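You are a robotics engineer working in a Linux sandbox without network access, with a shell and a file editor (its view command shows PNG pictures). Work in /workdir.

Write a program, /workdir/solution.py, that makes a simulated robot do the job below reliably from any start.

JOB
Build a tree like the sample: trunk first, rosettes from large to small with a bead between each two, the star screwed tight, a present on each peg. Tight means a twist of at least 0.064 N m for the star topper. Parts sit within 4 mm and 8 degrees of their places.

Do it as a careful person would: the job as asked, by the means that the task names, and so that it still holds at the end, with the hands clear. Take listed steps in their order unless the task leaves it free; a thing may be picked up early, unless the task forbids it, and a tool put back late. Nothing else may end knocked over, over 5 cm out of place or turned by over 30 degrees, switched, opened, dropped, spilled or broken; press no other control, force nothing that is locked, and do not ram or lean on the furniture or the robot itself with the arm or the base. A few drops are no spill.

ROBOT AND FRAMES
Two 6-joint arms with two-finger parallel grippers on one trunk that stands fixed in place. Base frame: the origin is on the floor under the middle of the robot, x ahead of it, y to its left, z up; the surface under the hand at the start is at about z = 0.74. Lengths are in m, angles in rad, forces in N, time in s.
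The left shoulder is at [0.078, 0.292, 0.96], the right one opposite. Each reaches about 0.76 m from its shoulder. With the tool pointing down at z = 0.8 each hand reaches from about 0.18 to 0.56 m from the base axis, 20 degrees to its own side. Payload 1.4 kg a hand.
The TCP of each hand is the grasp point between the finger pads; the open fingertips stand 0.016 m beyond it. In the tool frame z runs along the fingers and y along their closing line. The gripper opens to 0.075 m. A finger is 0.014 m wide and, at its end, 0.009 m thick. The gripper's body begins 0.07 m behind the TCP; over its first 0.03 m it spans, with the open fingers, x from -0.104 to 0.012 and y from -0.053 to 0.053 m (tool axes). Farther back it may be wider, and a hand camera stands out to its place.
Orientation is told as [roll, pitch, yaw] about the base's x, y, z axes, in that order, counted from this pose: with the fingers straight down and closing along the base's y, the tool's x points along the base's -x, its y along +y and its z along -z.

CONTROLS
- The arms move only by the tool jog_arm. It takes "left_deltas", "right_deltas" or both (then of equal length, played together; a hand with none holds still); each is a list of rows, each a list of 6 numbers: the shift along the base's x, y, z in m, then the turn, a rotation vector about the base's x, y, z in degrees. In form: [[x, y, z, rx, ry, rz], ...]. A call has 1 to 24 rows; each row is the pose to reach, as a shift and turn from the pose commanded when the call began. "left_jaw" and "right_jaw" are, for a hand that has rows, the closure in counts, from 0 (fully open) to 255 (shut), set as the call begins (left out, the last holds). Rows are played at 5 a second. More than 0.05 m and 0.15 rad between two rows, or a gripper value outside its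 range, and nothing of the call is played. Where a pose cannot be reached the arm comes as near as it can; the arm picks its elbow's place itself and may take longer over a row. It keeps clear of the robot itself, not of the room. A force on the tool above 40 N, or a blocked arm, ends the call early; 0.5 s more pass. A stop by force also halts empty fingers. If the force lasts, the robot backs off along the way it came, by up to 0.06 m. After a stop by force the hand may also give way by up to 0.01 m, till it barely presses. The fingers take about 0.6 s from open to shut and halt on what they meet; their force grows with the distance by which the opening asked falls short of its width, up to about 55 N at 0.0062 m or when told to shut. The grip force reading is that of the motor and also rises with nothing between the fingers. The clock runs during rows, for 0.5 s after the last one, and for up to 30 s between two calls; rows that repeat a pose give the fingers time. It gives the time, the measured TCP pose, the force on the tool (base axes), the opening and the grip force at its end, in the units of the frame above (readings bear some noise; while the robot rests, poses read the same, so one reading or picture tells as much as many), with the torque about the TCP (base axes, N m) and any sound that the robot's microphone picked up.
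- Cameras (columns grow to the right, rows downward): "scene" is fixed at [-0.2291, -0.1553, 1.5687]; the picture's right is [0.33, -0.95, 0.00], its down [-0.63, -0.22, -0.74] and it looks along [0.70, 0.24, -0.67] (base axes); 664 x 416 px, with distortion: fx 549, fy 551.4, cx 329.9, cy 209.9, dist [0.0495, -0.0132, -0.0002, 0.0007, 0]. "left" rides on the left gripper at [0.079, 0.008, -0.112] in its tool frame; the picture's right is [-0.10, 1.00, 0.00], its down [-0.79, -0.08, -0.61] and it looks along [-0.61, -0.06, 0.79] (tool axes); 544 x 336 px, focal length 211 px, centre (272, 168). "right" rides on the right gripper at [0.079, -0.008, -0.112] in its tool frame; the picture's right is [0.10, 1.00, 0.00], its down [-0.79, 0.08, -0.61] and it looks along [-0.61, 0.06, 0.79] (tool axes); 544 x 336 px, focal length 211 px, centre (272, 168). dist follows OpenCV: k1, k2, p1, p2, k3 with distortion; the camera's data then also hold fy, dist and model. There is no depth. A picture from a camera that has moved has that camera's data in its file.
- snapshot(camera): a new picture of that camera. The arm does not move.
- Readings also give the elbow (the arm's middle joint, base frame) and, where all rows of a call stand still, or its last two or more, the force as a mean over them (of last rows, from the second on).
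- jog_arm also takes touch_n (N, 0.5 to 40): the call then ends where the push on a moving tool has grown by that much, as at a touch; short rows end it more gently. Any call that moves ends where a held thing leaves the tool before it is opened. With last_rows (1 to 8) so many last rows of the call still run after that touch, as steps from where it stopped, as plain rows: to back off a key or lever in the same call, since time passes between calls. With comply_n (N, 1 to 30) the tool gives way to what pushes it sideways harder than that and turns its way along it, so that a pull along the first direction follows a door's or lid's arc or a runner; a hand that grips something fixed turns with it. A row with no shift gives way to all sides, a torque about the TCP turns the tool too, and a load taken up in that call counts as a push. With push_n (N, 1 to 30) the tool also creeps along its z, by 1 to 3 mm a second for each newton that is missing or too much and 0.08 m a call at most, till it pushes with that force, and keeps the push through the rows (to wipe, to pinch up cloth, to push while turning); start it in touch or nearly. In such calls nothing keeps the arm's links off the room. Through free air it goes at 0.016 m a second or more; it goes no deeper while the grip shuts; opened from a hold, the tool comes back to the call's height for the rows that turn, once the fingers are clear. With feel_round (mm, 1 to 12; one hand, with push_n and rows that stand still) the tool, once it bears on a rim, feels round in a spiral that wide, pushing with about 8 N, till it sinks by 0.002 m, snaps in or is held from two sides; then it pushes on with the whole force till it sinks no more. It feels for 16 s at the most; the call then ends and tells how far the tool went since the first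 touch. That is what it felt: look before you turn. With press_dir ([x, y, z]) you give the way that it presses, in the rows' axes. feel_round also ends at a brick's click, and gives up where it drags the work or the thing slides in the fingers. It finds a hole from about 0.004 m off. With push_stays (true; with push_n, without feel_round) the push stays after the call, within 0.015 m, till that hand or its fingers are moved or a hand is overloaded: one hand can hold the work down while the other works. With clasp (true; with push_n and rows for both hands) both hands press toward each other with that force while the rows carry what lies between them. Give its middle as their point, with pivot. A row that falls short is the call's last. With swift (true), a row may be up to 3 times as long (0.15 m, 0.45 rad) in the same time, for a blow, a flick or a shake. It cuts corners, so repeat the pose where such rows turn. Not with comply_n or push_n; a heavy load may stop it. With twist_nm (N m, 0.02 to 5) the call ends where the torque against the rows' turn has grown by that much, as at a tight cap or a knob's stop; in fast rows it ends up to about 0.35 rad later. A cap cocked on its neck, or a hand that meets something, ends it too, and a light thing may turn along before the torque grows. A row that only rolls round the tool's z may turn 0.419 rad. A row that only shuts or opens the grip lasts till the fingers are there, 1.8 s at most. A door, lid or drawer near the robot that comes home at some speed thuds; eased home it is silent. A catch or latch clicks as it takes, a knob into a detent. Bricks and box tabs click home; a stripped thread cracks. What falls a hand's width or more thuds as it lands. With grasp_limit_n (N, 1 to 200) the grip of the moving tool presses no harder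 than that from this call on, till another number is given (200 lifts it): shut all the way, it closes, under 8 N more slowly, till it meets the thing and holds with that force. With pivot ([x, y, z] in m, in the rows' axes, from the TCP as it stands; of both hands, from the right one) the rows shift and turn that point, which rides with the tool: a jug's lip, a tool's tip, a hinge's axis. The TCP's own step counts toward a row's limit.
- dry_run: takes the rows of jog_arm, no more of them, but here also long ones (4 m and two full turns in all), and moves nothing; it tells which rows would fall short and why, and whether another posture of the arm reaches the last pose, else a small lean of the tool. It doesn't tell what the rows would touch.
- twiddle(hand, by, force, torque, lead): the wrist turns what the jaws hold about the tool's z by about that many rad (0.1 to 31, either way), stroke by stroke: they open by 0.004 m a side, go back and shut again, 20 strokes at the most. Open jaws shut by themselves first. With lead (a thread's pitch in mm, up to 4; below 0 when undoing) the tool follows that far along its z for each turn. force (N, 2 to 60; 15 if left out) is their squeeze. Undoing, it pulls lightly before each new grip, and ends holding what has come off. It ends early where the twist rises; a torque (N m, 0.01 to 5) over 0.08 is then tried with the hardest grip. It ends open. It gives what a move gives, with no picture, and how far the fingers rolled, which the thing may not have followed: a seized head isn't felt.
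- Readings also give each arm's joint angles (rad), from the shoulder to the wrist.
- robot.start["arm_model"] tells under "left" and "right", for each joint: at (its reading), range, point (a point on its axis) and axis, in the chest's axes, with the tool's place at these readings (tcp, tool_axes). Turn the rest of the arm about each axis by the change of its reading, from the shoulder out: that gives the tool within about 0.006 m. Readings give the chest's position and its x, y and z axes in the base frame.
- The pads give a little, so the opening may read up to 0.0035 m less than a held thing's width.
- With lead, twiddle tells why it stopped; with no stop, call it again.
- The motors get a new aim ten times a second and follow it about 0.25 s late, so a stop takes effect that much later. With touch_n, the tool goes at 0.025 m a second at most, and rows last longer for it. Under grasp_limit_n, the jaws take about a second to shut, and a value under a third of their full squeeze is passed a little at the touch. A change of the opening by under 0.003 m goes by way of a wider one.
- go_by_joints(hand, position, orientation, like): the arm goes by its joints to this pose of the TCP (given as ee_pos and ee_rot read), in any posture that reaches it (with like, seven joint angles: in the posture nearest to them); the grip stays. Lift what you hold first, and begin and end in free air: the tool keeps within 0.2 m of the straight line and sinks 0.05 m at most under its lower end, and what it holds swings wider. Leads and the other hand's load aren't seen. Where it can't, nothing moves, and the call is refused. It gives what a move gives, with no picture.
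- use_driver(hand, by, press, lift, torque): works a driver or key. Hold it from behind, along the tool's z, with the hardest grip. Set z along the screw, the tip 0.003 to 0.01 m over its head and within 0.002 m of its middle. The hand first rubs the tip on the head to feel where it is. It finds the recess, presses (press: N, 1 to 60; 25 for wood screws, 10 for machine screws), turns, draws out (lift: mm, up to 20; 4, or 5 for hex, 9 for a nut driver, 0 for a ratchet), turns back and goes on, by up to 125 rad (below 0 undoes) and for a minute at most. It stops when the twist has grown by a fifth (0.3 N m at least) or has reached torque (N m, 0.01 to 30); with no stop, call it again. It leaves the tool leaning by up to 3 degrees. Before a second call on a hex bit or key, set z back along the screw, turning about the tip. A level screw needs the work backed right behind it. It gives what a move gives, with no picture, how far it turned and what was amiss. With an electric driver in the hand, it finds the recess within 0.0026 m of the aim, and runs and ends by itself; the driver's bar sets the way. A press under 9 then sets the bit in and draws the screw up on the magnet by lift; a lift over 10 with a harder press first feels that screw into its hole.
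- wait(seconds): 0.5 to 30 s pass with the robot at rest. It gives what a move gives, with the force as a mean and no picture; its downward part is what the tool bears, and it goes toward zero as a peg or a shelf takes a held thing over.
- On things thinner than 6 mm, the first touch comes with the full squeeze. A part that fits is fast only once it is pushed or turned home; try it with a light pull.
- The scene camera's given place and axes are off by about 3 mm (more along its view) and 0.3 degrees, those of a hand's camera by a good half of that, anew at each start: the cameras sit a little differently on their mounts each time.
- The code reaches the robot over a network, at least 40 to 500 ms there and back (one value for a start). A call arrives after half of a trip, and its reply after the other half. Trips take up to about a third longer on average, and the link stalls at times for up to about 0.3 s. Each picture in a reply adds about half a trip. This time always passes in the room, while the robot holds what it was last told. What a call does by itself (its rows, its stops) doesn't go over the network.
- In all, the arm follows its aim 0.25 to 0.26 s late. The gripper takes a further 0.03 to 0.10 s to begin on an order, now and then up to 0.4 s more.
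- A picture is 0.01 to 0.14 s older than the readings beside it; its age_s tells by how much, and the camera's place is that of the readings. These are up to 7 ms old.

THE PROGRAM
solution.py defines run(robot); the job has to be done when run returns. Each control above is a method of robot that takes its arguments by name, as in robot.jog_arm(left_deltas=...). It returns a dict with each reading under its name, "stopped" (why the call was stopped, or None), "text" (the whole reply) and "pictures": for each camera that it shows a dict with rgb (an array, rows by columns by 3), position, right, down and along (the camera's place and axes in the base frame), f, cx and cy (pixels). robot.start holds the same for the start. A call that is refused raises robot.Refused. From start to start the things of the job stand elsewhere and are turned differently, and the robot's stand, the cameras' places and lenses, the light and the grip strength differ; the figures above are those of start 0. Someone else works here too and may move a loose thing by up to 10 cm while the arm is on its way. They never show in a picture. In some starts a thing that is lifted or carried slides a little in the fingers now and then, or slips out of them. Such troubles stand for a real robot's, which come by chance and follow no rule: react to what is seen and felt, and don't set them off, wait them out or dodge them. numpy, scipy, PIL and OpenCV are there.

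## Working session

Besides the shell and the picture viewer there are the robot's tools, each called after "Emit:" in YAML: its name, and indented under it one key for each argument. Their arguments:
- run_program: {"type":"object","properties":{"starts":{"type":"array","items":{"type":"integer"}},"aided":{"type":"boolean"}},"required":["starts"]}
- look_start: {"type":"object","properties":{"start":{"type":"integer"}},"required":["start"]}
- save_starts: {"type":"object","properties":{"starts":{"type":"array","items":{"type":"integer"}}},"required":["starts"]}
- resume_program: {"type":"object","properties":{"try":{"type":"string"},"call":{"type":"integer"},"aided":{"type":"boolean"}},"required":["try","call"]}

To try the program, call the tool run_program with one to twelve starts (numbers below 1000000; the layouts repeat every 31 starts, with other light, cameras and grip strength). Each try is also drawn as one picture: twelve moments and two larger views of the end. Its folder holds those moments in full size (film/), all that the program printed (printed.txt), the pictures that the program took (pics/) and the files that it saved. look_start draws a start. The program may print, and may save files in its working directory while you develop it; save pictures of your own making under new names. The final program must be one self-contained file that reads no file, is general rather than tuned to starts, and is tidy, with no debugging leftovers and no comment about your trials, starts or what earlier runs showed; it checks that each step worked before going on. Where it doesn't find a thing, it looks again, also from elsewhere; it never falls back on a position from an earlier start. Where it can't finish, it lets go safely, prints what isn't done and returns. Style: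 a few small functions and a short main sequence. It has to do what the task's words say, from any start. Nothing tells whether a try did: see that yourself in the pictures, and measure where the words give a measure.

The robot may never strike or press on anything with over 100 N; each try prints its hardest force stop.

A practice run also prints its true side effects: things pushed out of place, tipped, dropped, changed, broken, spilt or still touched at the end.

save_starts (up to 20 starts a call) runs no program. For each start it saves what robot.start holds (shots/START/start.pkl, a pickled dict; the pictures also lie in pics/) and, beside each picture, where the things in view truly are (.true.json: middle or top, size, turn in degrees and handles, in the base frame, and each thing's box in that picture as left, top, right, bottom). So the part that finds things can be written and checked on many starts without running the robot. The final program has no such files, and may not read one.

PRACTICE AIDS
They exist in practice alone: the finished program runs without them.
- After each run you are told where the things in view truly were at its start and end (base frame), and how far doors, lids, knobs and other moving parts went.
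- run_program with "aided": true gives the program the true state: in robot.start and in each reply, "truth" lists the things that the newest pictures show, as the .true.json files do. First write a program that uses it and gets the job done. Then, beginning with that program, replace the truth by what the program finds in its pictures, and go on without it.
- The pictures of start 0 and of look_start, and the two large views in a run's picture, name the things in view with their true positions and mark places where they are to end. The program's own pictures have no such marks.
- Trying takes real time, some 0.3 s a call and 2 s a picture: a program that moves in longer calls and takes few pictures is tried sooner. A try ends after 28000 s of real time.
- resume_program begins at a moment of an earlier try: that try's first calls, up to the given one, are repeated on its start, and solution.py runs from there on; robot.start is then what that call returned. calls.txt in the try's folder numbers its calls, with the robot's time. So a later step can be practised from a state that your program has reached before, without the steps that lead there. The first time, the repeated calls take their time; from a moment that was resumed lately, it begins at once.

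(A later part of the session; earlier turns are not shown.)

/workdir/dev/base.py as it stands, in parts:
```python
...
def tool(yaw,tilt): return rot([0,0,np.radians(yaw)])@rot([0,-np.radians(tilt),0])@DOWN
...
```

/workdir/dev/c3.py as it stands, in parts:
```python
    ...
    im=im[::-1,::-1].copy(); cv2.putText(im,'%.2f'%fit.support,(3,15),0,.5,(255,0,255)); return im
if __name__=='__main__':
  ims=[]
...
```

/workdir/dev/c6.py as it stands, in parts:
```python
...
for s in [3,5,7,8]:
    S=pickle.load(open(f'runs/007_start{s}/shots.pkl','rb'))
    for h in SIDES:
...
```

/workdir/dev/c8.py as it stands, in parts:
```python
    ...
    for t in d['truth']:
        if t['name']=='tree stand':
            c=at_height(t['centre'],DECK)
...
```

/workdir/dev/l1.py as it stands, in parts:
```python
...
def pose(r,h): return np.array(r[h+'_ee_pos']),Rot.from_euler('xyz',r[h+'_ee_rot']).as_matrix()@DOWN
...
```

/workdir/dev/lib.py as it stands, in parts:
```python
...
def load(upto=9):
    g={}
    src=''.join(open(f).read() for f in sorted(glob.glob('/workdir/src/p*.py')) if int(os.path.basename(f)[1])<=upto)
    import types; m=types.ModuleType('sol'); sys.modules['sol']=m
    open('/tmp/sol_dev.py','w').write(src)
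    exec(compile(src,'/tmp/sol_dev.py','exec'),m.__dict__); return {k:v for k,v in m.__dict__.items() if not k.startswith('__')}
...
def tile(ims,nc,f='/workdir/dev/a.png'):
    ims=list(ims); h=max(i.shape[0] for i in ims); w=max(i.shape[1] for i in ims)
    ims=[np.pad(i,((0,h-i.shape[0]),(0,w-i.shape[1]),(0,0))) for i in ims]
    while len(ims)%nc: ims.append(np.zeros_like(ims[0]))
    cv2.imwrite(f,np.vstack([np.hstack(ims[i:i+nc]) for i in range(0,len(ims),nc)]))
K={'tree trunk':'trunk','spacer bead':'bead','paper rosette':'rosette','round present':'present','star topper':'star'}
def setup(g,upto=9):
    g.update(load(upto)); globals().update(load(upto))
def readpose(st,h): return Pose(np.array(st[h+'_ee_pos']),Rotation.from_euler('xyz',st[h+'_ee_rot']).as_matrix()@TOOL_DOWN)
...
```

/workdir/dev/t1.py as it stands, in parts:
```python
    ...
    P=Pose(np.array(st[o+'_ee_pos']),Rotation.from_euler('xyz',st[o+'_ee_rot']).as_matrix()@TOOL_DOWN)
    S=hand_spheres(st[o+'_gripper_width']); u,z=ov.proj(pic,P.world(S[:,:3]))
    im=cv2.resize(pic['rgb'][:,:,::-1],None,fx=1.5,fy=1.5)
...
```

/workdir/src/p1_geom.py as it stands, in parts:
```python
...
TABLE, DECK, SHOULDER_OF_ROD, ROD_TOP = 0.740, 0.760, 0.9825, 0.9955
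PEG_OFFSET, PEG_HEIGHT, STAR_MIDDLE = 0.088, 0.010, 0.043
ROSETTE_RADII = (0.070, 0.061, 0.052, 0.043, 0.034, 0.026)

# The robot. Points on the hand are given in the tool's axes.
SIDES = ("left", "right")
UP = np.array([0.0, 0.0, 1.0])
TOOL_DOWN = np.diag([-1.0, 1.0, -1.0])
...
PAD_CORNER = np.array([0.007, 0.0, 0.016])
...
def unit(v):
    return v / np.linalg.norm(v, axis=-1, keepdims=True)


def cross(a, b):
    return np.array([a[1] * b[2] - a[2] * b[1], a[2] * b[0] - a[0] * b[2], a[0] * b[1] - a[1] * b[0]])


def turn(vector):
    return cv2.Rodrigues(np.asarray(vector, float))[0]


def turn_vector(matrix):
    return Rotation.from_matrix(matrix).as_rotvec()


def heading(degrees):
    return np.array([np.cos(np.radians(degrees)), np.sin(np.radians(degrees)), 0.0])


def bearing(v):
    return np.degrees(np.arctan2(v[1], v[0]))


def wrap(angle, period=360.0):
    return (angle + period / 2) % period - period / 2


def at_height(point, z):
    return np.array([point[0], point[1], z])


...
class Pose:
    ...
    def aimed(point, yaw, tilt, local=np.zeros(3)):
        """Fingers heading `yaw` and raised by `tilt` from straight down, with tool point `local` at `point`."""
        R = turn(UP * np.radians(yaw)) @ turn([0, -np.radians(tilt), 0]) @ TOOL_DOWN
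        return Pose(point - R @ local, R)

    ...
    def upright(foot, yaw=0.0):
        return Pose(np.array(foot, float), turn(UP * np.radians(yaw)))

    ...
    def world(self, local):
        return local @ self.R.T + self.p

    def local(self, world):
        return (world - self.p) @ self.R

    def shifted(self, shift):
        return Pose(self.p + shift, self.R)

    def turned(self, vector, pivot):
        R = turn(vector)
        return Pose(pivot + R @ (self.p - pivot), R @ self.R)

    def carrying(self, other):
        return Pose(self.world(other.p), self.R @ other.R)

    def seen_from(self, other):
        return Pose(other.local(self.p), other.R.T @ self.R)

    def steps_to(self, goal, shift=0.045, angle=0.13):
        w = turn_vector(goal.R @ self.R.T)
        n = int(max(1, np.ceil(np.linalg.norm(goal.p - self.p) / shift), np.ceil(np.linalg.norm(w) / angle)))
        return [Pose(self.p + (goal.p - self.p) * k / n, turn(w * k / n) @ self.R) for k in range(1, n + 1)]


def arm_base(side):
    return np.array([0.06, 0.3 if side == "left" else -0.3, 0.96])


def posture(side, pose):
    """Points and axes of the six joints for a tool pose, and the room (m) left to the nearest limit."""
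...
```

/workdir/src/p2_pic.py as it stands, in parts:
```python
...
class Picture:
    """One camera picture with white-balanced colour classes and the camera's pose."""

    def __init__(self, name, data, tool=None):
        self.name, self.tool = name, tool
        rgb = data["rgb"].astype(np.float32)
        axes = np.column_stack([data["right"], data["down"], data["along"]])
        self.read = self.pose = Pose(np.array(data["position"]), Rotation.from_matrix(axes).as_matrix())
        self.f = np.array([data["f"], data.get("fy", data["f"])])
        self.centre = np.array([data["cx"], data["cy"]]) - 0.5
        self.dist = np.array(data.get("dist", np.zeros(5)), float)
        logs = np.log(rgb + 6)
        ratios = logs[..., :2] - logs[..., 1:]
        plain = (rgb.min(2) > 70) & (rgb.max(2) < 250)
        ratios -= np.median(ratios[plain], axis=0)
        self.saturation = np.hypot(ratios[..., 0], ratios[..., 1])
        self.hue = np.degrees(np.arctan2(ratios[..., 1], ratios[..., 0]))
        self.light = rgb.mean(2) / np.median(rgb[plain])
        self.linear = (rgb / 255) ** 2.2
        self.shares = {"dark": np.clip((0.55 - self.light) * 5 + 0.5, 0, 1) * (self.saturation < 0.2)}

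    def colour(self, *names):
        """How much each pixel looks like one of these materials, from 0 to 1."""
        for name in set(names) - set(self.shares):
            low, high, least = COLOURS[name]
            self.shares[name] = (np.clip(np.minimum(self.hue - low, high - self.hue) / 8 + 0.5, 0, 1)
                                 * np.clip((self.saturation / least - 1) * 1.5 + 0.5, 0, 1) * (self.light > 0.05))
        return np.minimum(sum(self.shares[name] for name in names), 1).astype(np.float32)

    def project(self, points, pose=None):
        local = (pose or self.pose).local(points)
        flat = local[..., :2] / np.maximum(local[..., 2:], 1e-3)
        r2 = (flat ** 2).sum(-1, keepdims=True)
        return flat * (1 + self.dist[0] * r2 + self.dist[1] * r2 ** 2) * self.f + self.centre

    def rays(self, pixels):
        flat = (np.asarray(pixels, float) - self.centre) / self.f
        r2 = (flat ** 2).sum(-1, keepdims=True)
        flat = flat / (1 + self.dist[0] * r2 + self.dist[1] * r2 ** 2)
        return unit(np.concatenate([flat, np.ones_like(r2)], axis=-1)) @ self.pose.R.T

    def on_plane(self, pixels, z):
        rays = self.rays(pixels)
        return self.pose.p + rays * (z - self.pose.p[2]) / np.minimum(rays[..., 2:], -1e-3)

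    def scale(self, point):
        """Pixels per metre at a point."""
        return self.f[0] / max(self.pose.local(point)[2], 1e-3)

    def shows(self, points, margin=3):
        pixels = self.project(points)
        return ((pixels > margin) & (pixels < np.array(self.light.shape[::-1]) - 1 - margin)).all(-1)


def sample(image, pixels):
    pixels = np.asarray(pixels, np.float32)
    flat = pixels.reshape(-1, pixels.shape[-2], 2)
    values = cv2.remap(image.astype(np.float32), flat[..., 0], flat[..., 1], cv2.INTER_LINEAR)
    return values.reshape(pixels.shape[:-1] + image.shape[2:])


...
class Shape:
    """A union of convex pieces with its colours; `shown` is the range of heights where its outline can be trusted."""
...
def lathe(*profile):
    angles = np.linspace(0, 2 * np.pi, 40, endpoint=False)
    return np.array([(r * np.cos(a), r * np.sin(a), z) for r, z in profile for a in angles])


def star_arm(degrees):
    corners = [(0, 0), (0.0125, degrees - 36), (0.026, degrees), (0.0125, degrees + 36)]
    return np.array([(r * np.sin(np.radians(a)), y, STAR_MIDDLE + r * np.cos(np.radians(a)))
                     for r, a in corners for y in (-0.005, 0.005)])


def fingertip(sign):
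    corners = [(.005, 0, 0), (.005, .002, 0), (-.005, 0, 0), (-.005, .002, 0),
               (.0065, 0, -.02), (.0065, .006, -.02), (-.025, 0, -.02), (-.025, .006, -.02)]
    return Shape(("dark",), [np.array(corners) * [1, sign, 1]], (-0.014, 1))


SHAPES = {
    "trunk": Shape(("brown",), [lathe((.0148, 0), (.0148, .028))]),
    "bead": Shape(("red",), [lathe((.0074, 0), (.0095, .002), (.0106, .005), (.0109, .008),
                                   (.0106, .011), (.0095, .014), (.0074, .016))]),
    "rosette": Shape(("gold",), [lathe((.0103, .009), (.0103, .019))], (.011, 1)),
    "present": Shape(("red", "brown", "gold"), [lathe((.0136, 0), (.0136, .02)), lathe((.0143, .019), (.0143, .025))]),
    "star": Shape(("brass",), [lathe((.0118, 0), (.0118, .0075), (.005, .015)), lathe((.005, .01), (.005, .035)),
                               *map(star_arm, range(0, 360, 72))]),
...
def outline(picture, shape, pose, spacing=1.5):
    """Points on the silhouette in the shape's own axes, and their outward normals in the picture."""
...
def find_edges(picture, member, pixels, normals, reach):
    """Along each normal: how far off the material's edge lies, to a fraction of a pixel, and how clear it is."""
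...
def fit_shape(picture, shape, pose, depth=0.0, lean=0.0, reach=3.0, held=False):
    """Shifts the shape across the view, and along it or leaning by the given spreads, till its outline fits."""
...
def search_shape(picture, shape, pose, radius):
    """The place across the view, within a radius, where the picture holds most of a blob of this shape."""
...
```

View /workdir/dev/a.png

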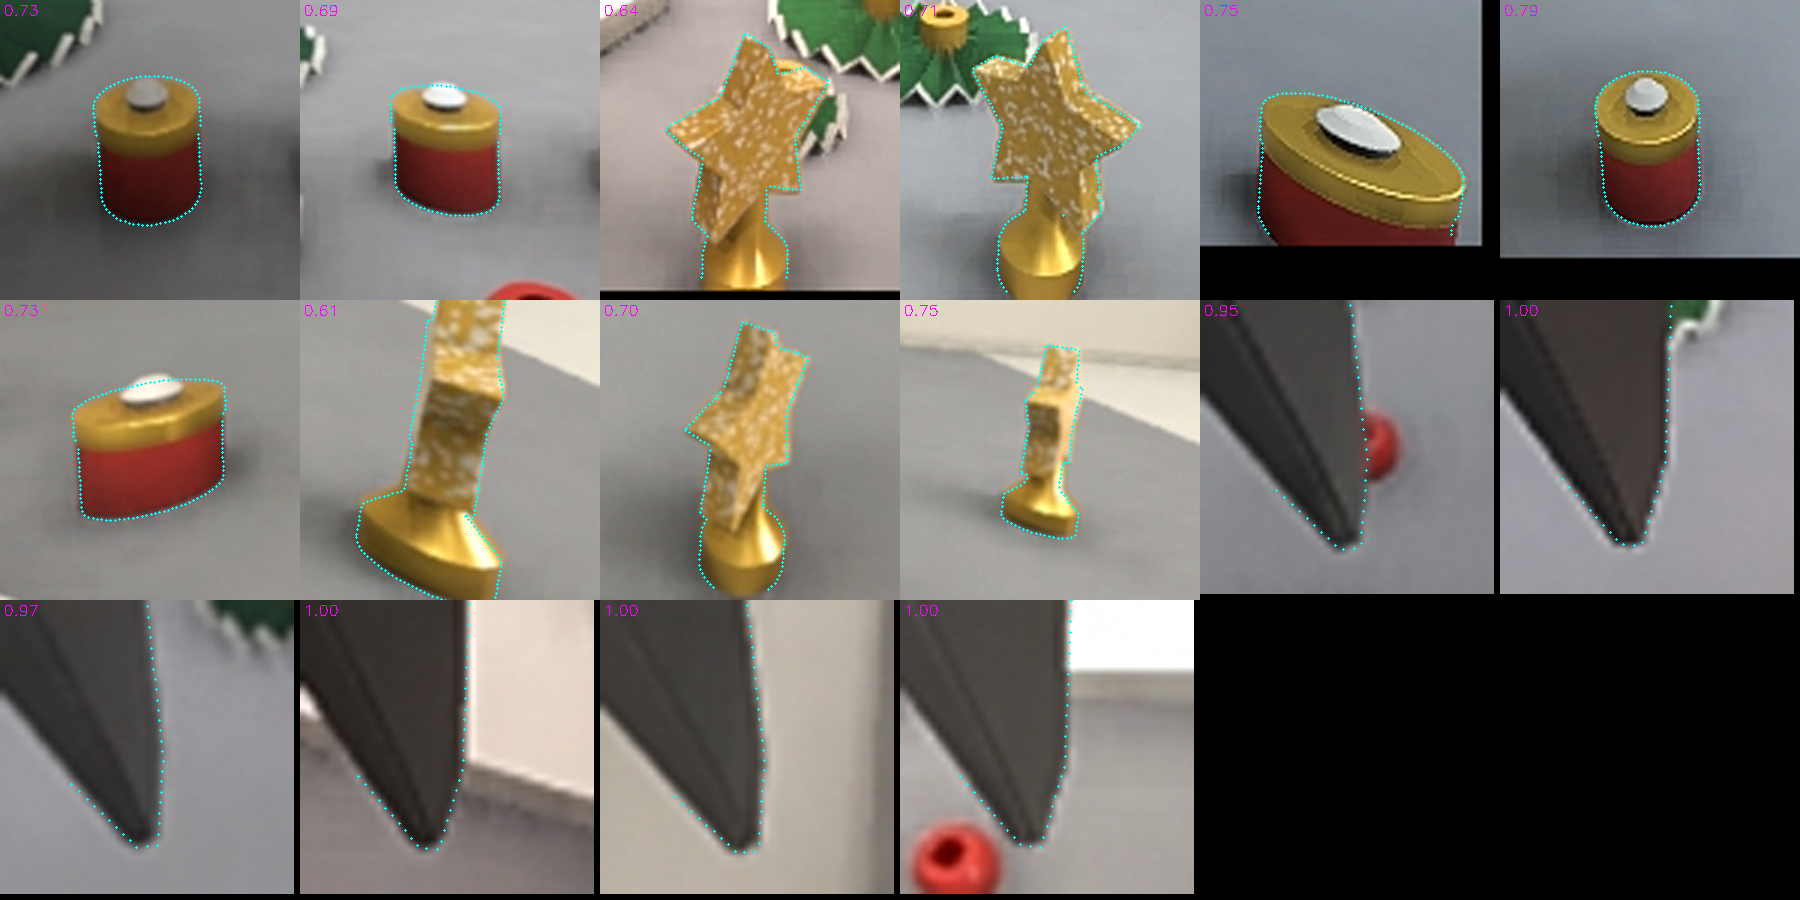

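```bash
cd /workdir; cat > dev/c10.py <<'E'
from lib import *
setup(globals(),2)
D=pickle.load(open('dev/cal.pkl','rb')); cases={}
for d in D:
    p=Picture(d['h'],d['pic']); p.pose=Pose(d['p'],d['R'])
    for t in d['truth']:
        if t['name'] not in K: continue
        f=Pose.upright(at_height(t['centre'],TABLE),t['yaw'])
        if p.shows(f.p+UP*.01,10) and p.scale(f.p)>1050: cases.setdefault(K[t['name']],[]).append((p,f))
import lib
def star(x):
    def arm(degrees):
        corners = [(0, 0), (x[4], degrees - 36), (x[5], degrees), (x[4], degrees + 36)]
        return np.array([(r * np.sin(np.radians(a)), y, x[6] + r * np.cos(np.radians(a))) for r, a in corners for y in (-x[7], x[7])])
    return Shape(("brass",), [lathe((x[0], 0), (x[0], x[1]), (x[3], x[2])), lathe((x[3], .01), (x[3], .035)),*map(arm, range(0, 360, 72))])
M={'star':(star,[.0118,.0085,.0165,.005,.0125,.026,.043,.005]),
'present':(lambda x:Shape(("red", "brown", "gold"), [lathe((x[0], 0), (x[0], .02)), lathe((x[1], x[2]), (x[1], x[3]))]),[.0135,.0142,.018,.024]),
'bead':(lambda x:Shape(("red",), [lathe((x[0], 0), (x[1], .002), (x[2], .005), (x[3], .008),(x[2], .011), (x[1], .014), (x[0], .016))]),[.0074,.0095,.0106,.0109])}
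for k,(mk,x) in M.items():
    x=np.array(x); C=cases[k][:12]
    def cost(x):
        sh=mk(x); c=[]
        for p,f in C:
            fit=fit_shape(p,sh,f); pts,n=outline(p,sh,fit.pose); m,cl,_=find_edges(p,p.colour(*sh.colours),p.project(fit.pose.world(pts)),n,2.)
            c.append(np.mean(np.minimum(m**2,1)))
        return np.mean(c)
    best=cost(x); print(k,len(C),best)
    for st in (.0006,.0003,.00015):
        for i in range(len(x)):
            for sg in (1,-1):
                while True:
                    y=x.copy(); y[i]+=sg*st; c=cost(y)
                    if c<best-1e-4: x,best=y,c
                    else: break
    print(x*1e3,best)
E
time python dev/c10.py
```

```text
star 4 0.4367418739370556
[11.8   8.35 16.8   5.6  14.3  26.   43.    5.  ] 0.2965349104730216
present 6 0.3124247935991639
[14.1  14.05 17.85 24.  ] 0.13832662141774787
bead 12 0.16580862525655166
[ 7.85  9.65 10.75 10.3 ] 0.13319594655001463
real	0m43.180s
user	0m38.190s
sys	0m0.822s
```

```bash
cd /workdir; python - <<'E'
s=open('/workdir/src/p2_pic.py').read()
s=s.replace("(0.0125, degrees - 36), (0.026, degrees), (0.0125, degrees + 36)","(0.0143, degrees - 36), (0.026, degrees), (0.0143, degrees + 36)")
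s=s.replace('''lathe((.0074, 0), (.0095, .002), (.0106, .005), (.0109, .008),
                                   (.0106, .011), (.0095, .014), (.0074, .016))''','''lathe((.0078, 0), (.0096, .002), (.0107, .005), (.0108, .008),
                                   (.0107, .011), (.0096, .014), (.0078, .016))''')
s=s.replace('[lathe((.0136, 0), (.0136, .02)), lathe((.0143, .019), (.0143, .025))]','[lathe((.014, 0), (.014, .024))]')
s=s.replace('[lathe((.0118, 0), (.0118, .0075), (.005, .015)), lathe((.005, .01), (.005, .035)),','[lathe((.0118, 0), (.0118, .0083), (.0056, .0168)), lathe((.0056, .01), (.0056, .03)),')
s=s.replace('''    corners = [(.005, 0, 0), (.005, .002, 0), (-.005, 0, 0), (-.005, .002, 0),
               (.0065, 0, -.02), (.0065, .006, -.02), (-.025, 0, -.02), (-.025, .006, -.02)]''','''    corners = [(.0042, 0, 0), (.0042, .002, 0), (-.0058, 0, 0), (-.0058, .002, 0),
               (.0057, 0, -.02), (.0057, .006, -.02), (-.0258, 0, -.02), (-.0258, .006, -.02)]''')
s=s.replace('''    def __init__(self, name, data, tool=None):
        self.name, self.tool = name, tool
''','''    def __init__(self, name, data, tool=None, opening=0.0):
        self.name, self.tool, self.opening = name, tool, opening
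''')
open('/workdir/src/p2_pic.py','w').write(s)
E
cat > src/p3_map.py <<'E'


class Calibration:
    """How a hand and a camera truly lie: six joint offsets, a shift of the arm, and the camera's seat."""
    SPREAD = np.r_[np.radians([.5, .6, .6, 2.2, 2.2, 2.2]), [.004] * 3, .0015, .0015, .003, np.radians([.25] * 3)]

    def __init__(self, name):
        self.name, self.values = name, np.zeros(15)

    @property
    def values(self):
        return self._values

    @values.setter
    def values(self, values):
        self._values, self.shift = np.array(values, float), np.zeros(3)
        if self.name in SIDES:
            rest = Pose.aimed(arm_base(self.name) + [0.24, 0, 0], 0, 0)
            self.shift = self._values[6:9] + rest.p - self.true(rest).p

    def true(self, read):
        points, axes, _ = posture(self.name, read)
        for point, axis, offset in zip(points[::-1], axes[::-1], self.values[5::-1]):
            read = read.turned(axis * offset, point)
        return read.shifted(self.shift)

    def reading(self, true):
        read = true
        for _ in range(3):
            read = read.carrying(true.seen_from(self.true(read)))
        return read

    def correct(self, picture):
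        pose = picture.read.carrying(Pose(self.values[9:12], turn(self.values[12:])))
        picture.pose = self.true(picture.tool).carrying(pose.seen_from(picture.tool)) if picture.tool else pose
        return picture


@dataclass(eq=False)
class Thing:
    kind: str
    pose: Pose
    radius: float

    @property
    def height(self):
        return HEIGHTS[self.kind]

    @property
    def middle(self):
        return self.pose.world(UP * self.height / 2)


@dataclass(eq=False)
class Sighting:
    """Where a picture shows the middle of a part's coloured patch."""
    picture: Picture
    kind: str
    pixel: np.ndarray

    @property
    def foot(self):
        return at_height(self.picture.on_plane(self.pixel, TABLE + PATCH_HEIGHTS[self.kind]), TABLE)


def within_reach(point, margin=0.0):
    nearest = min(np.linalg.norm((point - arm_base(side))[:2]) for side in SIDES)
    return point[0] > 0.2 - margin and abs(point[1]) < 0.6 + margin and nearest < 0.77 + margin


def blobs(picture, colour):
    """Middle, pixel count and surrounding pixels of each patch of a colour."""
    mask = cv2.morphologyEx((picture.colour(colour) > 0.5).astype(np.uint8), cv2.MORPH_CLOSE, np.ones((2, 2)),
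                            anchor=(0, 0))
    count, labels, stats, middles = cv2.connectedComponentsWithStats(mask)
    for label in np.flatnonzero(stats[:, 4] >= 10)[1:]:
        patch = (labels == label).astype(np.uint8)
        yield middles[label], stats[label, 4], cv2.dilate(patch, np.ones((7, 7))) > patch


def spot_parts(picture, margin=0.0):
    """Patches of colour that may be loose parts, told apart by their size and what lies round them."""
    found = []
    for colour in ("brown", "red", "gold", "brass"):
        for pixel, area, rim in blobs(picture, colour):
            red, green, gold = (picture.colour(name)[rim].mean() for name in ("red", "green", "gold"))
            kind = {"brown": "trunk" if gold + red < 0.15 else None, "red": "bead" if gold < 0.06 else None,
                    "gold": "present" if red > 0.1 else "rosette" if green > 0.35 else None,
                    "brass": "star" if red < 0.1 and green < 0.5 else None}[colour]
            if kind:
                sighting = Sighting(picture, kind, pixel)
                size = area / picture.scale(sighting.foot) ** 2 / PATCH_AREAS[kind]
                if 0.4 < size < 2.5 and within_reach(sighting.foot, margin):
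                    found.append(sighting)
    return found


def group_sightings(sightings, gate):
    """Sightings of one kind that meet on the table, one for each picture, the best attested first."""
    groups, feet = [], {sighting: sighting.foot for sighting in sightings}

    def company(leader):
        near = {s: np.linalg.norm(foot - feet[leader]) for s, foot in feet.items() if s.kind == leader.kind}
        return list({s.picture: s for s in sorted(near, key=near.get, reverse=True) if near[s] < gate}.values())

    while feet:
        groups.append(max(map(company, feet), key=len))
        for sighting in groups[-1]:
            del feet[sighting]
    return groups


def middle_of(group):
    weights = [(s.picture.scale(s.foot) * s.picture.rays(s.pixel)[2]) ** 2 for s in group]
    return np.average([s.foot for s in group], axis=0, weights=weights)


def sharpened(sightings):
    """The sightings whose outline bears them out, set to a fraction of a pixel."""
    kept = []
    for s in sightings:
        fit = fit_shape(s.picture, SHAPES[s.kind], Pose.upright(s.foot))
        if s.kind == "star":
            kept.append(s)
        elif fit.support > 0.55:
            kept.append(Sighting(s.picture, s.kind, s.picture.project(fit.pose.world(UP * PATCH_HEIGHTS[s.kind]))))
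    return kept


def guess_wrist_offsets(calibration, sightings, settled):
    """Tries wrist offsets on a grid for the best agreement of one hand's sightings with each other and the rest."""
    own = [s for s in sightings if s.picture.name == calibration.name]
    others = [s for s in sightings if s.picture.name in settled]
    pairs = np.array([[a.kind == b.kind and a.picture is not b.picture for b in own + others] for a in own])
    fixed = [s.foot for s in others]

    def agreement(degrees):
        calibration.values = np.r_[0, 0, 0, np.radians(degrees), np.zeros(9)]
        for picture in {s.picture for s in own}:
            calibration.correct(picture)
        feet = np.array([s.foot for s in own] + fixed)
        gaps = ((feet[:len(own), None] - feet) ** 2).sum(2)
        return (np.exp(-gaps / (2 * 0.012 ** 2)) * pairs).sum() - 0.05 * np.square(degrees).sum()

    if own:
        agreement(max(itertools.product(np.arange(-6, 6.1, 1.5), repeat=3), key=agreement))


def spot_fingertips(picture):
    """Pairs of a fingertip's place in the tool's axes and the pixel where it shows."""
    for sign in (-1, 1):
        tip = np.array([0, sign * picture.opening / 2, PAD_CORNER[2]])
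        as_read = picture.pose.carrying(picture.tool.seen_from(picture.read))
        fit = fit_shape(picture, fingertip(sign), Pose(as_read.world(tip), as_read.R), reach=7.0)
        if fit.support > 0.75:
            yield tip, picture.project(fit.pose.p)


def adjust(calibrations, pictures, groups, tips, noise):
    """Fits the calibrations and the parts' places to all sightings at once."""
    groups = [group for group in groups if len(group) > 1 and group[0].kind != "star"]
    heights = [TABLE + PATCH_HEIGHTS[group[0].kind] for group in groups]
    seen = {picture: [(k, s.pixel) for k, group in enumerate(groups) for s in group if s.picture is picture]
            for picture in pictures}
    spread = np.tile(Calibration.SPREAD, len(calibrations))

    def misses(x):
        for calibration, values in zip(calibrations.values(), (x[:len(spread)] * spread).reshape(-1, 15)):
            calibration.values = values
        points = np.column_stack([x[len(spread):].reshape(-1, 2) / 1000, heights])
        pixels = []
        for picture in pictures:
            calibration = calibrations[picture.name]
            calibration.correct(picture)
            pixels += [picture.project(points[k]) - pixel for k, pixel in seen[picture]]
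            pixels += [picture.project(calibration.true(picture.tool).world(tip)) - pixel
                       for tip, pixel in tips.get(picture, ())]
        errors = np.ravel(pixels) / noise
        return np.r_[x[:len(spread)], np.sign(errors) * np.sqrt(4 * np.log1p(errors ** 2 / 4))]

    start = np.r_[np.concatenate([c.values for c in calibrations.values()]) / spread,
                  np.ravel([middle_of(group)[:2] * 1000 for group in groups])]
    misses(least_squares(misses, start, max_nfev=12, ftol=1e-3).x)


def calibrate(calibrations, pictures):
    sightings = [s for picture in pictures for s in spot_parts(picture, margin=0.1)]
    guess_wrist_offsets(calibrations["left"], sightings, ["scene"])
    guess_wrist_offsets(calibrations["right"], sightings, ["scene", "left"])
    tips = {picture: list(spot_fingertips(picture)) for picture in pictures if picture.tool}
    adjust(calibrations, pictures, group_sightings(sightings, 0.025), tips, noise=1.5)
    sightings = sharpened([s for picture in pictures for s in spot_parts(picture)])
    adjust(calibrations, pictures, group_sightings(sightings, 0.012), tips, noise=0.3)


def rosette_radius(pictures, foot):
    """The size whose paper best covers the green round a hub."""
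    radii, reaches = np.arange(0.014, 0.085, 0.001), []
    for picture, angle in itertools.product(pictures, range(0, 360, 15)):
        spoke = foot + UP * 0.005 + np.outer(radii, heading(angle))
        if abs(heading(angle) @ unit(foot - picture.pose.p)) < 0.6 and picture.shows(spoke[[0, 10]]).all():
            green = sample(picture.colour("green"), picture.project(spoke))
            end = np.argmax(np.cumsum(green - 0.5) - 0.3 * np.cumsum(np.cumsum(green < 0.2) > 8))
            if green[:end + 1].mean() > 0.6 and picture.shows(spoke[min(end + 4, len(radii) - 1)]):
                reaches.append(radii[end] + PAPER_RIM)
    return np.median(reaches or [0.0])


def star_pose(pictures, foot, yaws=range(0, 180, 10), radius=0.012):
    """The star's place and the direction of its plate, from its silhouettes."""
    pictures = [picture for picture in pictures if picture.shows(foot + UP * STAR_MIDDLE, 10)]

    def fits(yaw):
        return [search_shape(picture, SHAPES["star"], Pose.upright(foot, yaw), radius) for picture in pictures]

    def score(yaw):
        return sum(fit.support * picture.scale(foot) for fit, picture in zip(fits(yaw), pictures))

    yaw = max(max(yaws, key=score) + np.arange(-6, 7, 3), key=score)
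    group = [Sighting(picture, "star", picture.project(fit.pose.world(UP * PATCH_HEIGHTS["star"])))
             for fit, picture in zip(fits(yaw), pictures) if fit.support > 0.55]
    return Pose.upright(middle_of(group), yaw) if group else None


def find_parts(pictures, placed):
    """The loose parts that at least two pictures agree on."""
    def on_the_tree(s):
        return any(np.linalg.norm(np.cross(t.middle - s.picture.pose.p, s.picture.rays(s.pixel))) < t.height
                   for t in placed)

    things = []
    sightings = sharpened([s for picture in pictures for s in spot_parts(picture) if not on_the_tree(s)])
    for group in group_sightings(sightings, 0.018):
        kind, foot = group[0].kind, middle_of(group)
        if len(group) < 2 or any(np.linalg.norm(foot - thing.pose.p) < 0.02 for thing in things):
            continue
        pose = star_pose(pictures, foot) if kind == "star" else Pose.upright(foot)
        radius = rosette_radius(pictures, foot) if kind == "rosette" else RADII[kind]
        if pose and radius:
            things.append(Thing(kind, pose, radius))
    return things


def woodiness(pictures, points):
    return sum(sample(picture.colour("wood"), picture.project(points)).mean(-1) for picture in pictures)


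def find_stand(pictures, bare_from):
    """The stand's pose at the rod's tip, from the rod above `bare_from` and the two pegs."""
    grid = np.stack(np.meshgrid(np.arange(0.3, 0.75, 0.003), np.arange(-0.3, 0.3, 0.003), 0), axis=-1).reshape(-1, 1, 3)
    rod = np.outer(np.linspace(bare_from, SHOULDER_OF_ROD, 12), UP)
    near = grid[np.argmax(woodiness(pictures, grid + rod))]
    fine = near + np.stack(np.meshgrid(*[np.arange(-.004, .0041, .0005)] * 2, 0), axis=-1).reshape(-1, 1, 3)
    scores = woodiness(pictures, fine + rod)
    middle = fine[scores >= 0.95 * scores.max()].mean(0)[0]
    yaws = np.arange(0, 180, 0.5)
    pegs = np.array([[at_height(middle + sign * PEG_OFFSET * heading(yaw), DECK + share * PEG_HEIGHT)
                      for sign in (-1, 1) for share in (0.3, 0.7)] for yaw in yaws])
    marks = woodiness(pictures, pegs)
    if scores.max() < 1.2 or marks.max() < 0.7:
        return None
    return Pose.upright(at_height(middle, ROD_TOP), yaws[np.argmax(marks)])
E
python - <<'E'
g=open('/workdir/src/p1_geom.py').read()
g=g.replace('''ROSETTE_RADII = (0.070, 0.061, 0.052, 0.043, 0.034, 0.026)
''','''ROSETTE_RADII, PAPER_RIM = (0.070, 0.061, 0.052, 0.043, 0.034, 0.026), 0.005
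RADII = {"trunk": 0.015, "bead": 0.011, "rosette": 0.0105, "present": 0.014, "star": 0.025}
HEIGHTS = {"trunk": 0.028, "bead": 0.016, "rosette": 0.019, "present": 0.030, "star": 0.069}
PATCH_HEIGHTS = {"trunk": 0.014, "bead": 0.008, "rosette": 0.014, "present": 0.021, "star": 0.035}
PATCH_AREAS = {"trunk": 10e-4, "bead": 3.7e-4, "rosette": 3.8e-4, "present": 4.5e-4, "star": 13e-4}
''')
open('/workdir/src/p1_geom.py','w').write(g)
E
cat > dev/s1.py <<'E'
from lib import *
import time
setup(globals(),3)
def report(things,stand,T):
    msg=[];errs=[];used=set()
    for t in T:
        if t['name']=='tree stand':
            print('   stand',None if stand is None else (((stand.p[:2]-t['centre'][:2])*1e3).round(1),round(wrap(bearing(stand.R[:,0])-t['yaw'],180),1))); continue
        if t['name'] not in K: continue
        c=[x for x in things if x.kind==K[t['name']] and np.linalg.norm(x.pose.p[:2]-t['centre'][:2])<.02]
        if not c: msg.append('MISSING %s %s'%(t['name'],t['centre'][:2])); continue
        used.add(c[0]); errs.append((c[0].pose.p[:2]-t['centre'][:2])*1e3)
        if c[0].kind=='rosette': msg.append('r%.0f:%+.1f'%(t['size'][0]*500,c[0].radius*1e3-t['size'][0]*500))
        if c[0].kind=='star': msg.append('star yaw %+.0f'%wrap(bearing(c[0].pose.R[:,0])-t['yaw'],180))
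    msg+=['EXTRA %s %s'%(x.kind,x.pose.p[:2].round(3)) for x in things if x not in used]
    errs=np.array(errs); print('   mean',errs.mean(0).round(1),'sd',errs.std(0).round(1),' '.join(msg))
if __name__=='__main__':
  D=pickle.load(open('dev/cal.pkl','rb'))
  for s in [3,5,7,8]:
    S=pickle.load(open(f'runs/007_start{s}/shots.pkl','rb'))
    pics=[Picture(sh['cam'],sh['pic'],readpose(sh['state'],sh['cam']) if sh['cam']!='scene' else None,sh['state'].get(sh['cam']+'_gripper_width',0)) for sh in S[:7]]
    T=list({(t['name'],tuple(t['centre'])):t for sh in S[:7] for t in sh['truth']}.values())
    cal={n:Calibration(n) for n in ('left','right','scene')}
    t0=time.time(); calibrate(cal,pics); t1=time.time(); things=find_parts(pics,[]); stand=find_stand(pics,DECK+.01); print(s,round(t1-t0,1),round(time.time()-t1,1))
    for h in SIDES: print('  ',np.degrees(cal[h].values[:6]).round(2),(cal[h].values[6:12]*1e3).round(1))
    report(things,stand,T)
    for h in SIDES:
        o=[]
        for d in D:
            if d['s']==s and d['h']==h:
                sh=[x for x in S if np.array_equal(x['pic']['rgb'],d['pic']['rgb'])][0]
                if sh['tag']=='survey': continue
                p=cal[h].correct(Picture(h,sh['pic'],readpose(sh['state'],h)))
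                o.append([*((p.pose.p-d['p'])*1e3),*np.degrees(turn_vector(p.pose.R@d['R'].T))])
        o=np.array(o); print('   cam err',h,o.mean(0).round(1),o.std(0).round(1))
E
python dev/s1.py
```

```text
3 23.9 5.9
   [-0.48 -0.44 -0.36 -2.19  1.5  -2.92] [-0.5 -3.2 -3.9 -1.   1.5 -2.1]
   [ 0.18 -0.06 -0.05 -2.21  1.34  0.72] [ 4.2  0.7 -7.8  1.6  1.1  0.9]
   stand (array([-3.6,  0.5]), np.float64(0.0))
   mean [-5.1  1.4] sd [2. 3.] r70:-3.0 r61:-2.0 r52:-2.0 r43:-2.0 r34:-2.5 r26:-2.0 star yaw -10 EXTRA bead [ 0.437 -0.579] EXTRA bead [ 0.798 -0.147] EXTRA present [ 0.804 -0.125]
   cam err left [ 1.5 -2.6 -1.6 -0.   0.4  0.2] [0.6 0.2 0.9 0.1 0.2 0. ]
   cam err right [ 3.2  6.  -7.6  0.2  0.1  0.4] [1.2 1.2 1.2 0.1 0.2 0. ]
5 23.5 5.8
   [-0.03  0.46  0.21  2.93  0.12  0.78] [-1.4  0.4  0.4 -0.5  2.  -0.4]
   [-0.51  0.66  0.04 -0.62  2.76 -1.31] [-0.6  1.1 -0.9  0.9  0.6 -1.7]
   stand (array([-2.1, -0.1]), np.float64(0.0))
   mean [-4.1 -0.5] sd [0.9 0.8] r70:-2.0 r61:-0.0 r52:-1.0 r43:-0.0 r34:-1.0 r26:-0.5 star yaw -1
   cam err left [-6.   2.  -2.1 -0.3 -0.2 -0. ] [1.3 0.6 0.5 0.1 0.2 0. ]
   cam err right [-5.1 -1.  -0.2  0.2 -0.4  0.1] [0.5 0.3 1.1 0.2 0.1 0. ]
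7 25.0 5.5
   [ 0.   -0.28 -0.13  1.41 -0.31  0.08] [-3.3 -0.3 -1.3  0.   1.3 -1.2]
   [ 0.05  0.46  0.08  1.37 -0.82  0.79] [-2.8 -2.  -2.   1.   0.3 -3.9]
   stand (array([-2.6, -1.1]), np.float64(0.5))
   mean [-3.7 -1.2] sd [0.4 0.4] r70:-2.0 r61:-0.0 r52:-1.0 r43:-0.0 r34:-1.0 r26:-0.0 star yaw -5 EXTRA present [ 0.756 -0.123] EXTRA bead [ 0.747 -0.098]
   cam err left [-1.6 -1.7 -0.9 -0.1 -0.1 -0. ] [0.2 0.4 0.5 0.  0.1 0. ]
   cam err right [-5.2 -3.  -0.7  0.1 -0.  -0.1] [1.2 0.7 0.9 0.  0.1 0. ]
8 24.5 5.7
   [-0.29  0.74  0.23  2.23  1.73 -1.35] [ 0.3  5.2  3.7  0.2  0.6 -4. ]
   [-0.07  0.65  0.13 -1.34  0.86 -0.48] [ 2.  -1.2 -0.8  1.1  1.4 -1.3]
   stand (array([3. , 2.7]), np.float64(0.5))
   mean [1.7 3.1] sd [0.6 0.9] r70:-2.0 r61:-1.0 r52:-1.0 r43:-0.0 r34:-1.0 r26:-1.0 star yaw +4
   cam err left [-3.9  6.3 -0.1 -0.2 -0.5  0.3] [1.5 0.7 0.5 0.1 0.1 0. ]
   cam err right [ 0.4  1.8 -0.3  0.   0.2  0.2] [1.2 0.5 1.3 0.  0.1 0. ]
```

```bash
cd /workdir; cat > dev/l2.py <<'E'
from lib import *
import json
setup(globals(),1)
def layout(s):
    T={}
    for f in glob.glob(f'shots/{s}/pics/*.true.json'):
        j=json.load(open(f))
        for t in (j if isinstance(j,list) else j['things']): T[(t['name'],tuple(t['centre']))]=t
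    return list(T.values())
if __name__=='__main__':
  for s in range(31):
    T=layout(s); st=[t for t in T if t['name']=='tree stand']; sm=[t for t in T if t['name']=='sample tree']; P=[t for t in T if t['name'] in K]
    c=np.array([t['centre'][:2] for t in P]); o=''
    if st:
        S=Pose.upright(st[0]['centre'],wrap(st[0]['yaw']-90,180)); L=S.local(np.array([t['centre'] for t in P]))
        o=f"stand {st[0]['centre'][:2]} {wrap(st[0]['yaw']-90,180):.0f} local x {L[:,0].min():.2f} {L[:,0].max():.2f} y {L[:,1].min():.2f} {L[:,1].max():.2f}"
        if sm: o+=f" sample {S.local(np.array(sm[0]['centre']))[:2].round(2)} near {np.linalg.norm(c-sm[0]['centre'][:2],axis=1).min():.2f}"
    print(s,len(P),c.min(0),c.max(0),o)
E
python dev/l2.py
```

```text
0 15 [ 0.331 -0.286] [0.642 0.486] stand [0.489, 0.07] 2 local x -0.16 0.15 y -0.36 0.42
1 15 [ 0.376 -0.479] [0.71  0.299] stand [0.537, -0.09] -10 local x -0.19 0.15 y -0.38 0.38
2 14 [ 0.372 -0.358] [0.695 0.361] stand [0.527, -0.008] 0 local x -0.16 0.17 y -0.35 0.37
3 15 [ 0.387 -0.283] [0.693 0.427] stand [0.512, 0.064] 1 local x -0.12 0.18 y -0.35 0.36
4 15 [ 0.337 -0.516] [0.652 0.283] stand [0.465, -0.079] 7 local x -0.14 0.21 y -0.43 0.36
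5 15 [ 0.432 -0.359] [0.729 0.372] stand [0.612, 0.012] 4 local x -0.19 0.12 y -0.36 0.37
6 15 [ 0.397 -0.427] [0.721 0.265] stand [0.56, -0.106] -1 local x -0.16 0.16 y -0.32 0.37
7 15 [ 0.327 -0.323] [0.652 0.417] stand [0.468, 0.079] 1 local x -0.14 0.18 y -0.40 0.34
8 15 [ 0.382 -0.479] [0.653 0.285] stand [0.519, -0.103] 0 local x -0.14 0.13 y -0.38 0.39
9 15 [ 0.401 -0.389] [0.692 0.419] stand [0.535, 0.015] 0 local x -0.13 0.16 y -0.40 0.40
10 15 [ 0.285 -0.465] [0.602 0.285] stand [0.41, -0.07] -1 local x -0.13 0.19 y -0.39 0.36
11 15 [ 0.33 -0.47] [0.672 0.267] stand [0.505, -0.12] 1 local x -0.17 0.17 y -0.35 0.39
12 15 [ 0.343 -0.368] [0.696 0.48 ] stand [0.47, 0.075] 6 local x -0.17 0.24 y -0.43 0.40
13 15 [ 0.379 -0.399] [0.671 0.262] stand [0.537, -0.113] -2 local x -0.15 0.13 y -0.29 0.38
14 15 [ 0.382 -0.424] [0.708 0.279] stand [0.545, -0.047] -2 local x -0.17 0.16 y -0.38 0.32
15 15 [ 0.326 -0.431] [0.641 0.298] stand [0.47, -0.049] 11 local x -0.17 0.22 y -0.37 0.34
16 15 [ 0.281 -0.393] [0.592 0.406] stand [0.447, 0.019] 5 local x -0.17 0.14 y -0.40 0.39
17 15 [ 0.342 -0.435] [0.668 0.31 ] stand [0.471, -0.073] -6 local x -0.14 0.19 y -0.37 0.38
18 15 [ 0.386 -0.542] [0.707 0.301] stand [0.562, -0.091] -4 local x -0.17 0.14 y -0.44 0.39
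19 15 [ 0.375 -0.465] [0.689 0.258] stand [0.541, -0.076] -12 local x -0.18 0.16 y -0.37 0.32
20 15 [ 0.338 -0.317] [0.684 0.419] stand [0.476, 0.053] 7 local x -0.15 0.23 y -0.38 0.37
21 15 [ 0.384 -0.495] [0.669 0.279] stand [0.541, -0.077] 4 local x -0.18 0.14 y -0.41 0.36
22 15 [ 0.355 -0.414] [0.655 0.301] stand [0.511, -0.059] -1 local x -0.16 0.14 y -0.35 0.36
23 15 [ 0.332 -0.44 ] [0.652 0.253] stand [0.515, -0.105] -3 local x -0.18 0.13 y -0.34 0.35
24 15 [ 0.378 -0.563] [0.71 0.29] stand [0.52, -0.092] 11 local x -0.15 0.23 y -0.46 0.37
25 15 [ 0.362 -0.336] [0.688 0.378] stand [0.532, -0.035] 14 local x -0.23 0.21 y -0.28 0.39
26 15 [ 0.273 -0.422] [0.596 0.311] stand [0.439, -0.051] -4 local x -0.17 0.16 y -0.37 0.36
27 15 [ 0.261 -0.414] [0.606 0.305] stand [0.464, -0.092] 0 local x -0.20 0.14 y -0.32 0.40
28 15 [ 0.339 -0.475] [0.672 0.273] stand [0.514, -0.074] 3 local x -0.18 0.16 y -0.40 0.35
29 15 [ 0.379 -0.526] [0.677 0.274] stand [0.52, -0.118] -1 local x -0.14 0.16 y -0.41 0.39
30 15 [ 0.329 -0.349] [0.65  0.378] stand [0.506, 0.028] -4 local x -0.18 0.14 y -0.38 0.34
```

```bash
cd /workdir
cat > dev/e6.py <<'E'
import pickle
class R0:
    def __init__(s,robot):
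        s.r=robot; s.last=robot.start; s.cmd={h:s.read(h) for h in SIDES}; s.log=[]
    def read(s,h):
        return Pose(np.array(s.last[h+'_ee_pos']),Rotation.from_euler('xyz',s.last[h+'_ee_rot']).as_matrix()@TOOL_DOWN)
    def rows(s,h,P): return [np.r_[g.p-s.cmd[h].p,np.degrees(turn_vector(g.R@s.cmd[h].R.T))].tolist() for g in P]
    def play(s,paths,tag='',**k):
        rows={}
        for h,P in paths.items():
            c=s.cmd[h];rows[h]=[]
            for g in P: rows[h]+=c.steps_to(g); c=g
        n=max(map(len,rows.values()))
        for h in rows: rows[h]+=[rows[h][-1]]*(n-len(rows[h]))
        for i in range(0,n,24):
            s.last=s.r.jog_arm(**{h+'_deltas':s.rows(h,rows[h][i:i+24]) for h in rows},**k)
            if s.last['stopped']: print('STOP',s.last['stopped'])
            for h in rows: s.cmd[h]=rows[h][i:i+24][-1]
        s.log.append((tag,{h:(s.cmd[h].p,s.cmd[h].R,s.read(h).p,s.read(h).R,s.last[h+'_joint angles'],s.last[h+'_wrist_force']) for h in SIDES},s.last['time']))
def run(robot):
    g=R0(robot); rng=np.random.default_rng(0); sg={'left':1,'right':-1}
    # probes
    probes=[]
    g.play({'left':[Pose.aimed(np.array([.4,.3,.95]),0,45)],'right':[Pose.aimed(np.array([.3,-.55,1.0]),-45,45)]},left_jaw=85,right_jaw=85)
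    for z in (.76,.8,.85,.9,.95,1.0):
        for y in (-.15,0,.15,.3,.45):
            for tilt in (35,50):
                b=bearing(np.array([.3,y])-arm_base('left')[:2])
                P=[Pose.aimed(np.array([x,y,z]),b,tilt) for x in np.arange(.40,.17,-.01)]
                try: r=robot.dry_run(left_deltas=g.rows('left',P))
                except robot.Refused as e: r={'text':str(e)}
                probes.append((z,y,tilt,b,{a:v for a,v in r.items() if a not in('pictures','truth')}))
    goal={'left':Pose.aimed(np.array([.56,.2,1.0]),-11,46),'right':Pose.aimed(np.array([.52,-.3,1.0]),0,46)}
    side={h:heading(goal[h].yaw+90) for h in SIDES}
    g.play({h:[goal[h]] for h in SIDES},'go')
    for i in range(8):
        d=rng.normal(0,.002,3)*[1,1,0]
        g.play({h:[goal[h].shifted(d+UP*.015+side[h]*.012)]*2+[goal[h].shifted(d+UP*.015*k+side[h]*.012*k) for k in(.66,.33,0)] for h in SIDES},'runup')
    for i in range(3):
        g.play({h:[goal[h].shifted(UP*.015+side[h]*.012)]*2+[goal[h].shifted(UP*.015*k+side[h]*.012*k) for k in(.66,.33,0)] for h in SIDES},'runup')
        for k in range(1,6): g.play({h:[goal[h].shifted(-UP*.003*k)] for h in SIDES},'down')
    for i in range(8):
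        d=rng.normal(0,.002,3)*[1,1,0]
        g.play({h:[goal[h].shifted(d+(-1)**k*.010*(1-k/10)*(UP+side[h]+heading(goal[h].yaw)*.6)) for k in range(11) for _ in range(1 if i<4 else 2)] for h in SIDES},'dither%d'%(i//4))
    d=np.zeros(3)
    for i in range(40):
        d=.8*d+rng.normal(0,.002,3)
        g.play({h:[goal[h].shifted(d)] for h in SIDES},'small')
    pickle.dump((probes,g.log),open('log.pkl','wb'))
E
cat src/p1_geom.py dev/e6.py > solution.py
```

```text
(no output)
```

Emit:
run_program:
  starts: [1,2]

```text
start 1: the program ran to its end; ended at 99 s after 136 calls; force stops 0; side effects: none; picture: runs/008_start1/film.png
truly, at the start (base frame, m): tree stand middle [0.537, -0.09, 0.868], turned -100.0 degrees; tree trunk middle [0.395, -0.264, 0.754], turned -90.0 degrees; paper rosette middle [0.71, 0.141, 0.749], turned -98.0 degrees; spacer bead middle [0.376, 0.08, 0.748], turned -101.0 degrees; paper rosette middle [0.65, -0.32, 0.749], turned -106.0 degrees; spacer bead middle [0.466, 0.059, 0.748], turned -101.0 degrees; paper rosette middle [0.516, 0.299, 0.749], turned -110.0 degrees; spacer bead middle [0.39, -0.017, 0.748], turned -50.0 degrees; paper rosette middle [0.556, -0.479, 0.749], turned -79.0 degrees; spacer bead middle [0.402, -0.074, 0.748], turned 64.0 degrees; paper rosette middle [0.508, 0.145, 0.749], turned -5.0 degrees; spacer bead middle [0.387, -0.206, 0.748], turned -100.0 degrees; paper rosette middle [0.514, -0.304, 0.749], turned -106.0 degrees; round present middle [0.671, -0.058, 0.755], turned -82.0 degrees; round present middle [0.651, -0.118, 0.755], turned -81.0 degrees; star topper middle [0.416, -0.365, 0.774], turned -173.0 degrees
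truly, at the end (base frame, m): tree stand middle [0.537, -0.09, 0.868], turned -100.0 degrees; tree trunk middle [0.395, -0.264, 0.754], turned -90.0 degrees; paper rosette middle [0.71, 0.141, 0.749], turned -98.0 degrees; spacer bead middle [0.376, 0.08, 0.748], turned -101.0 degrees; paper rosette middle [0.65, -0.32, 0.749], turned -106.0 degrees; spacer bead middle [0.466, 0.059, 0.748], turned -101.0 degrees; paper rosette middle [0.516, 0.299, 0.749], turned -110.0 degrees; spacer bead middle [0.39, -0.017, 0.748], turned -50.0 degrees; paper rosette middle [0.556, -0.479, 0.749], turned -79.0 degrees; spacer bead middle [0.402, -0.074, 0.748], turned 64.0 degrees; paper rosette middle [0.508, 0.145, 0.749], turned -5.0 degrees; spacer bead middle [0.387, -0.206, 0.748], turned -100.0 degrees; paper rosette middle [0.514, -0.304, 0.749], turned -106.0 degrees; round present middle [0.671, -0.058, 0.755], turned -82.0 degrees; round present middle [0.651, -0.118, 0.755], turned -81.0 degrees; star topper middle [0.416, -0.365, 0.774], turned -173.0 degrees

start 2: the program ran to its end; ended at 117 s after 136 calls; force stops 0; side effects: none; picture: runs/008_start2/film.png
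truly, at the start (base frame, m): tree stand middle [0.527, -0.008, 0.868], turned 90.0 degrees; tree trunk middle [0.409, -0.168, 0.754], turned 168.0 degrees; paper rosette middle [0.695, 0.213, 0.749], turned -112.0 degrees; spacer bead middle [0.458, 0.149, 0.748], turned 141.0 degrees; paper rosette middle [0.644, -0.217, 0.749], turned -98.0 degrees; spacer bead middle [0.402, 0.086, 0.748], turned -9.0 degrees; paper rosette middle [0.423, 0.361, 0.749], turned -94.0 degrees; spacer bead middle [0.413, 0.022, 0.748], turned -38.0 degrees; paper rosette middle [0.623, -0.358, 0.749], turned -67.0 degrees; spacer bead middle [0.372, -0.032, 0.748], turned -89.0 degrees; paper rosette middle [0.533, 0.238, 0.749], turned -102.0 degrees; spacer bead middle [0.415, -0.121, 0.748], turned -81.0 degrees; paper rosette middle [0.485, -0.161, 0.749], turned -84.0 degrees; round present middle [0.659, -0.104, 0.755], turned -114.0 degrees; star topper middle [0.406, -0.259, 0.774], turned -28.0 degrees
truly, at the end (base frame, m): tree stand middle [0.527, -0.008, 0.868], turned 90.0 degrees; tree trunk middle [0.409, -0.168, 0.754], turned 168.0 degrees; paper rosette middle [0.695, 0.213, 0.749], turned -112.0 degrees; spacer bead middle [0.458, 0.149, 0.748], turned 141.0 degrees; paper rosette middle [0.644, -0.217, 0.749], turned -98.0 degrees; spacer bead middle [0.402, 0.086, 0.748], turned -9.0 degrees; paper rosette middle [0.423, 0.361, 0.749], turned -94.0 degrees; spacer bead middle [0.413, 0.022, 0.748], turned -38.0 degrees; paper rosette middle [0.623, -0.358, 0.749], turned -67.0 degrees; spacer bead middle [0.372, -0.032, 0.748], turned -89.0 degrees; paper rosette middle [0.533, 0.238, 0.749], turned -102.0 degrees; spacer bead middle [0.415, -0.121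, 0.748], turned -81.0 degrees; paper rosette middle [0.485, -0.161, 0.749], turned -84.0 degrees; round present middle [0.697, 0.066, 0.755], turned 78.0 degrees; round present middle [0.659, -0.104, 0.755], turned -114.0 degrees; star topper middle [0.406, -0.259, 0.774], turned -28.0 degrees
```

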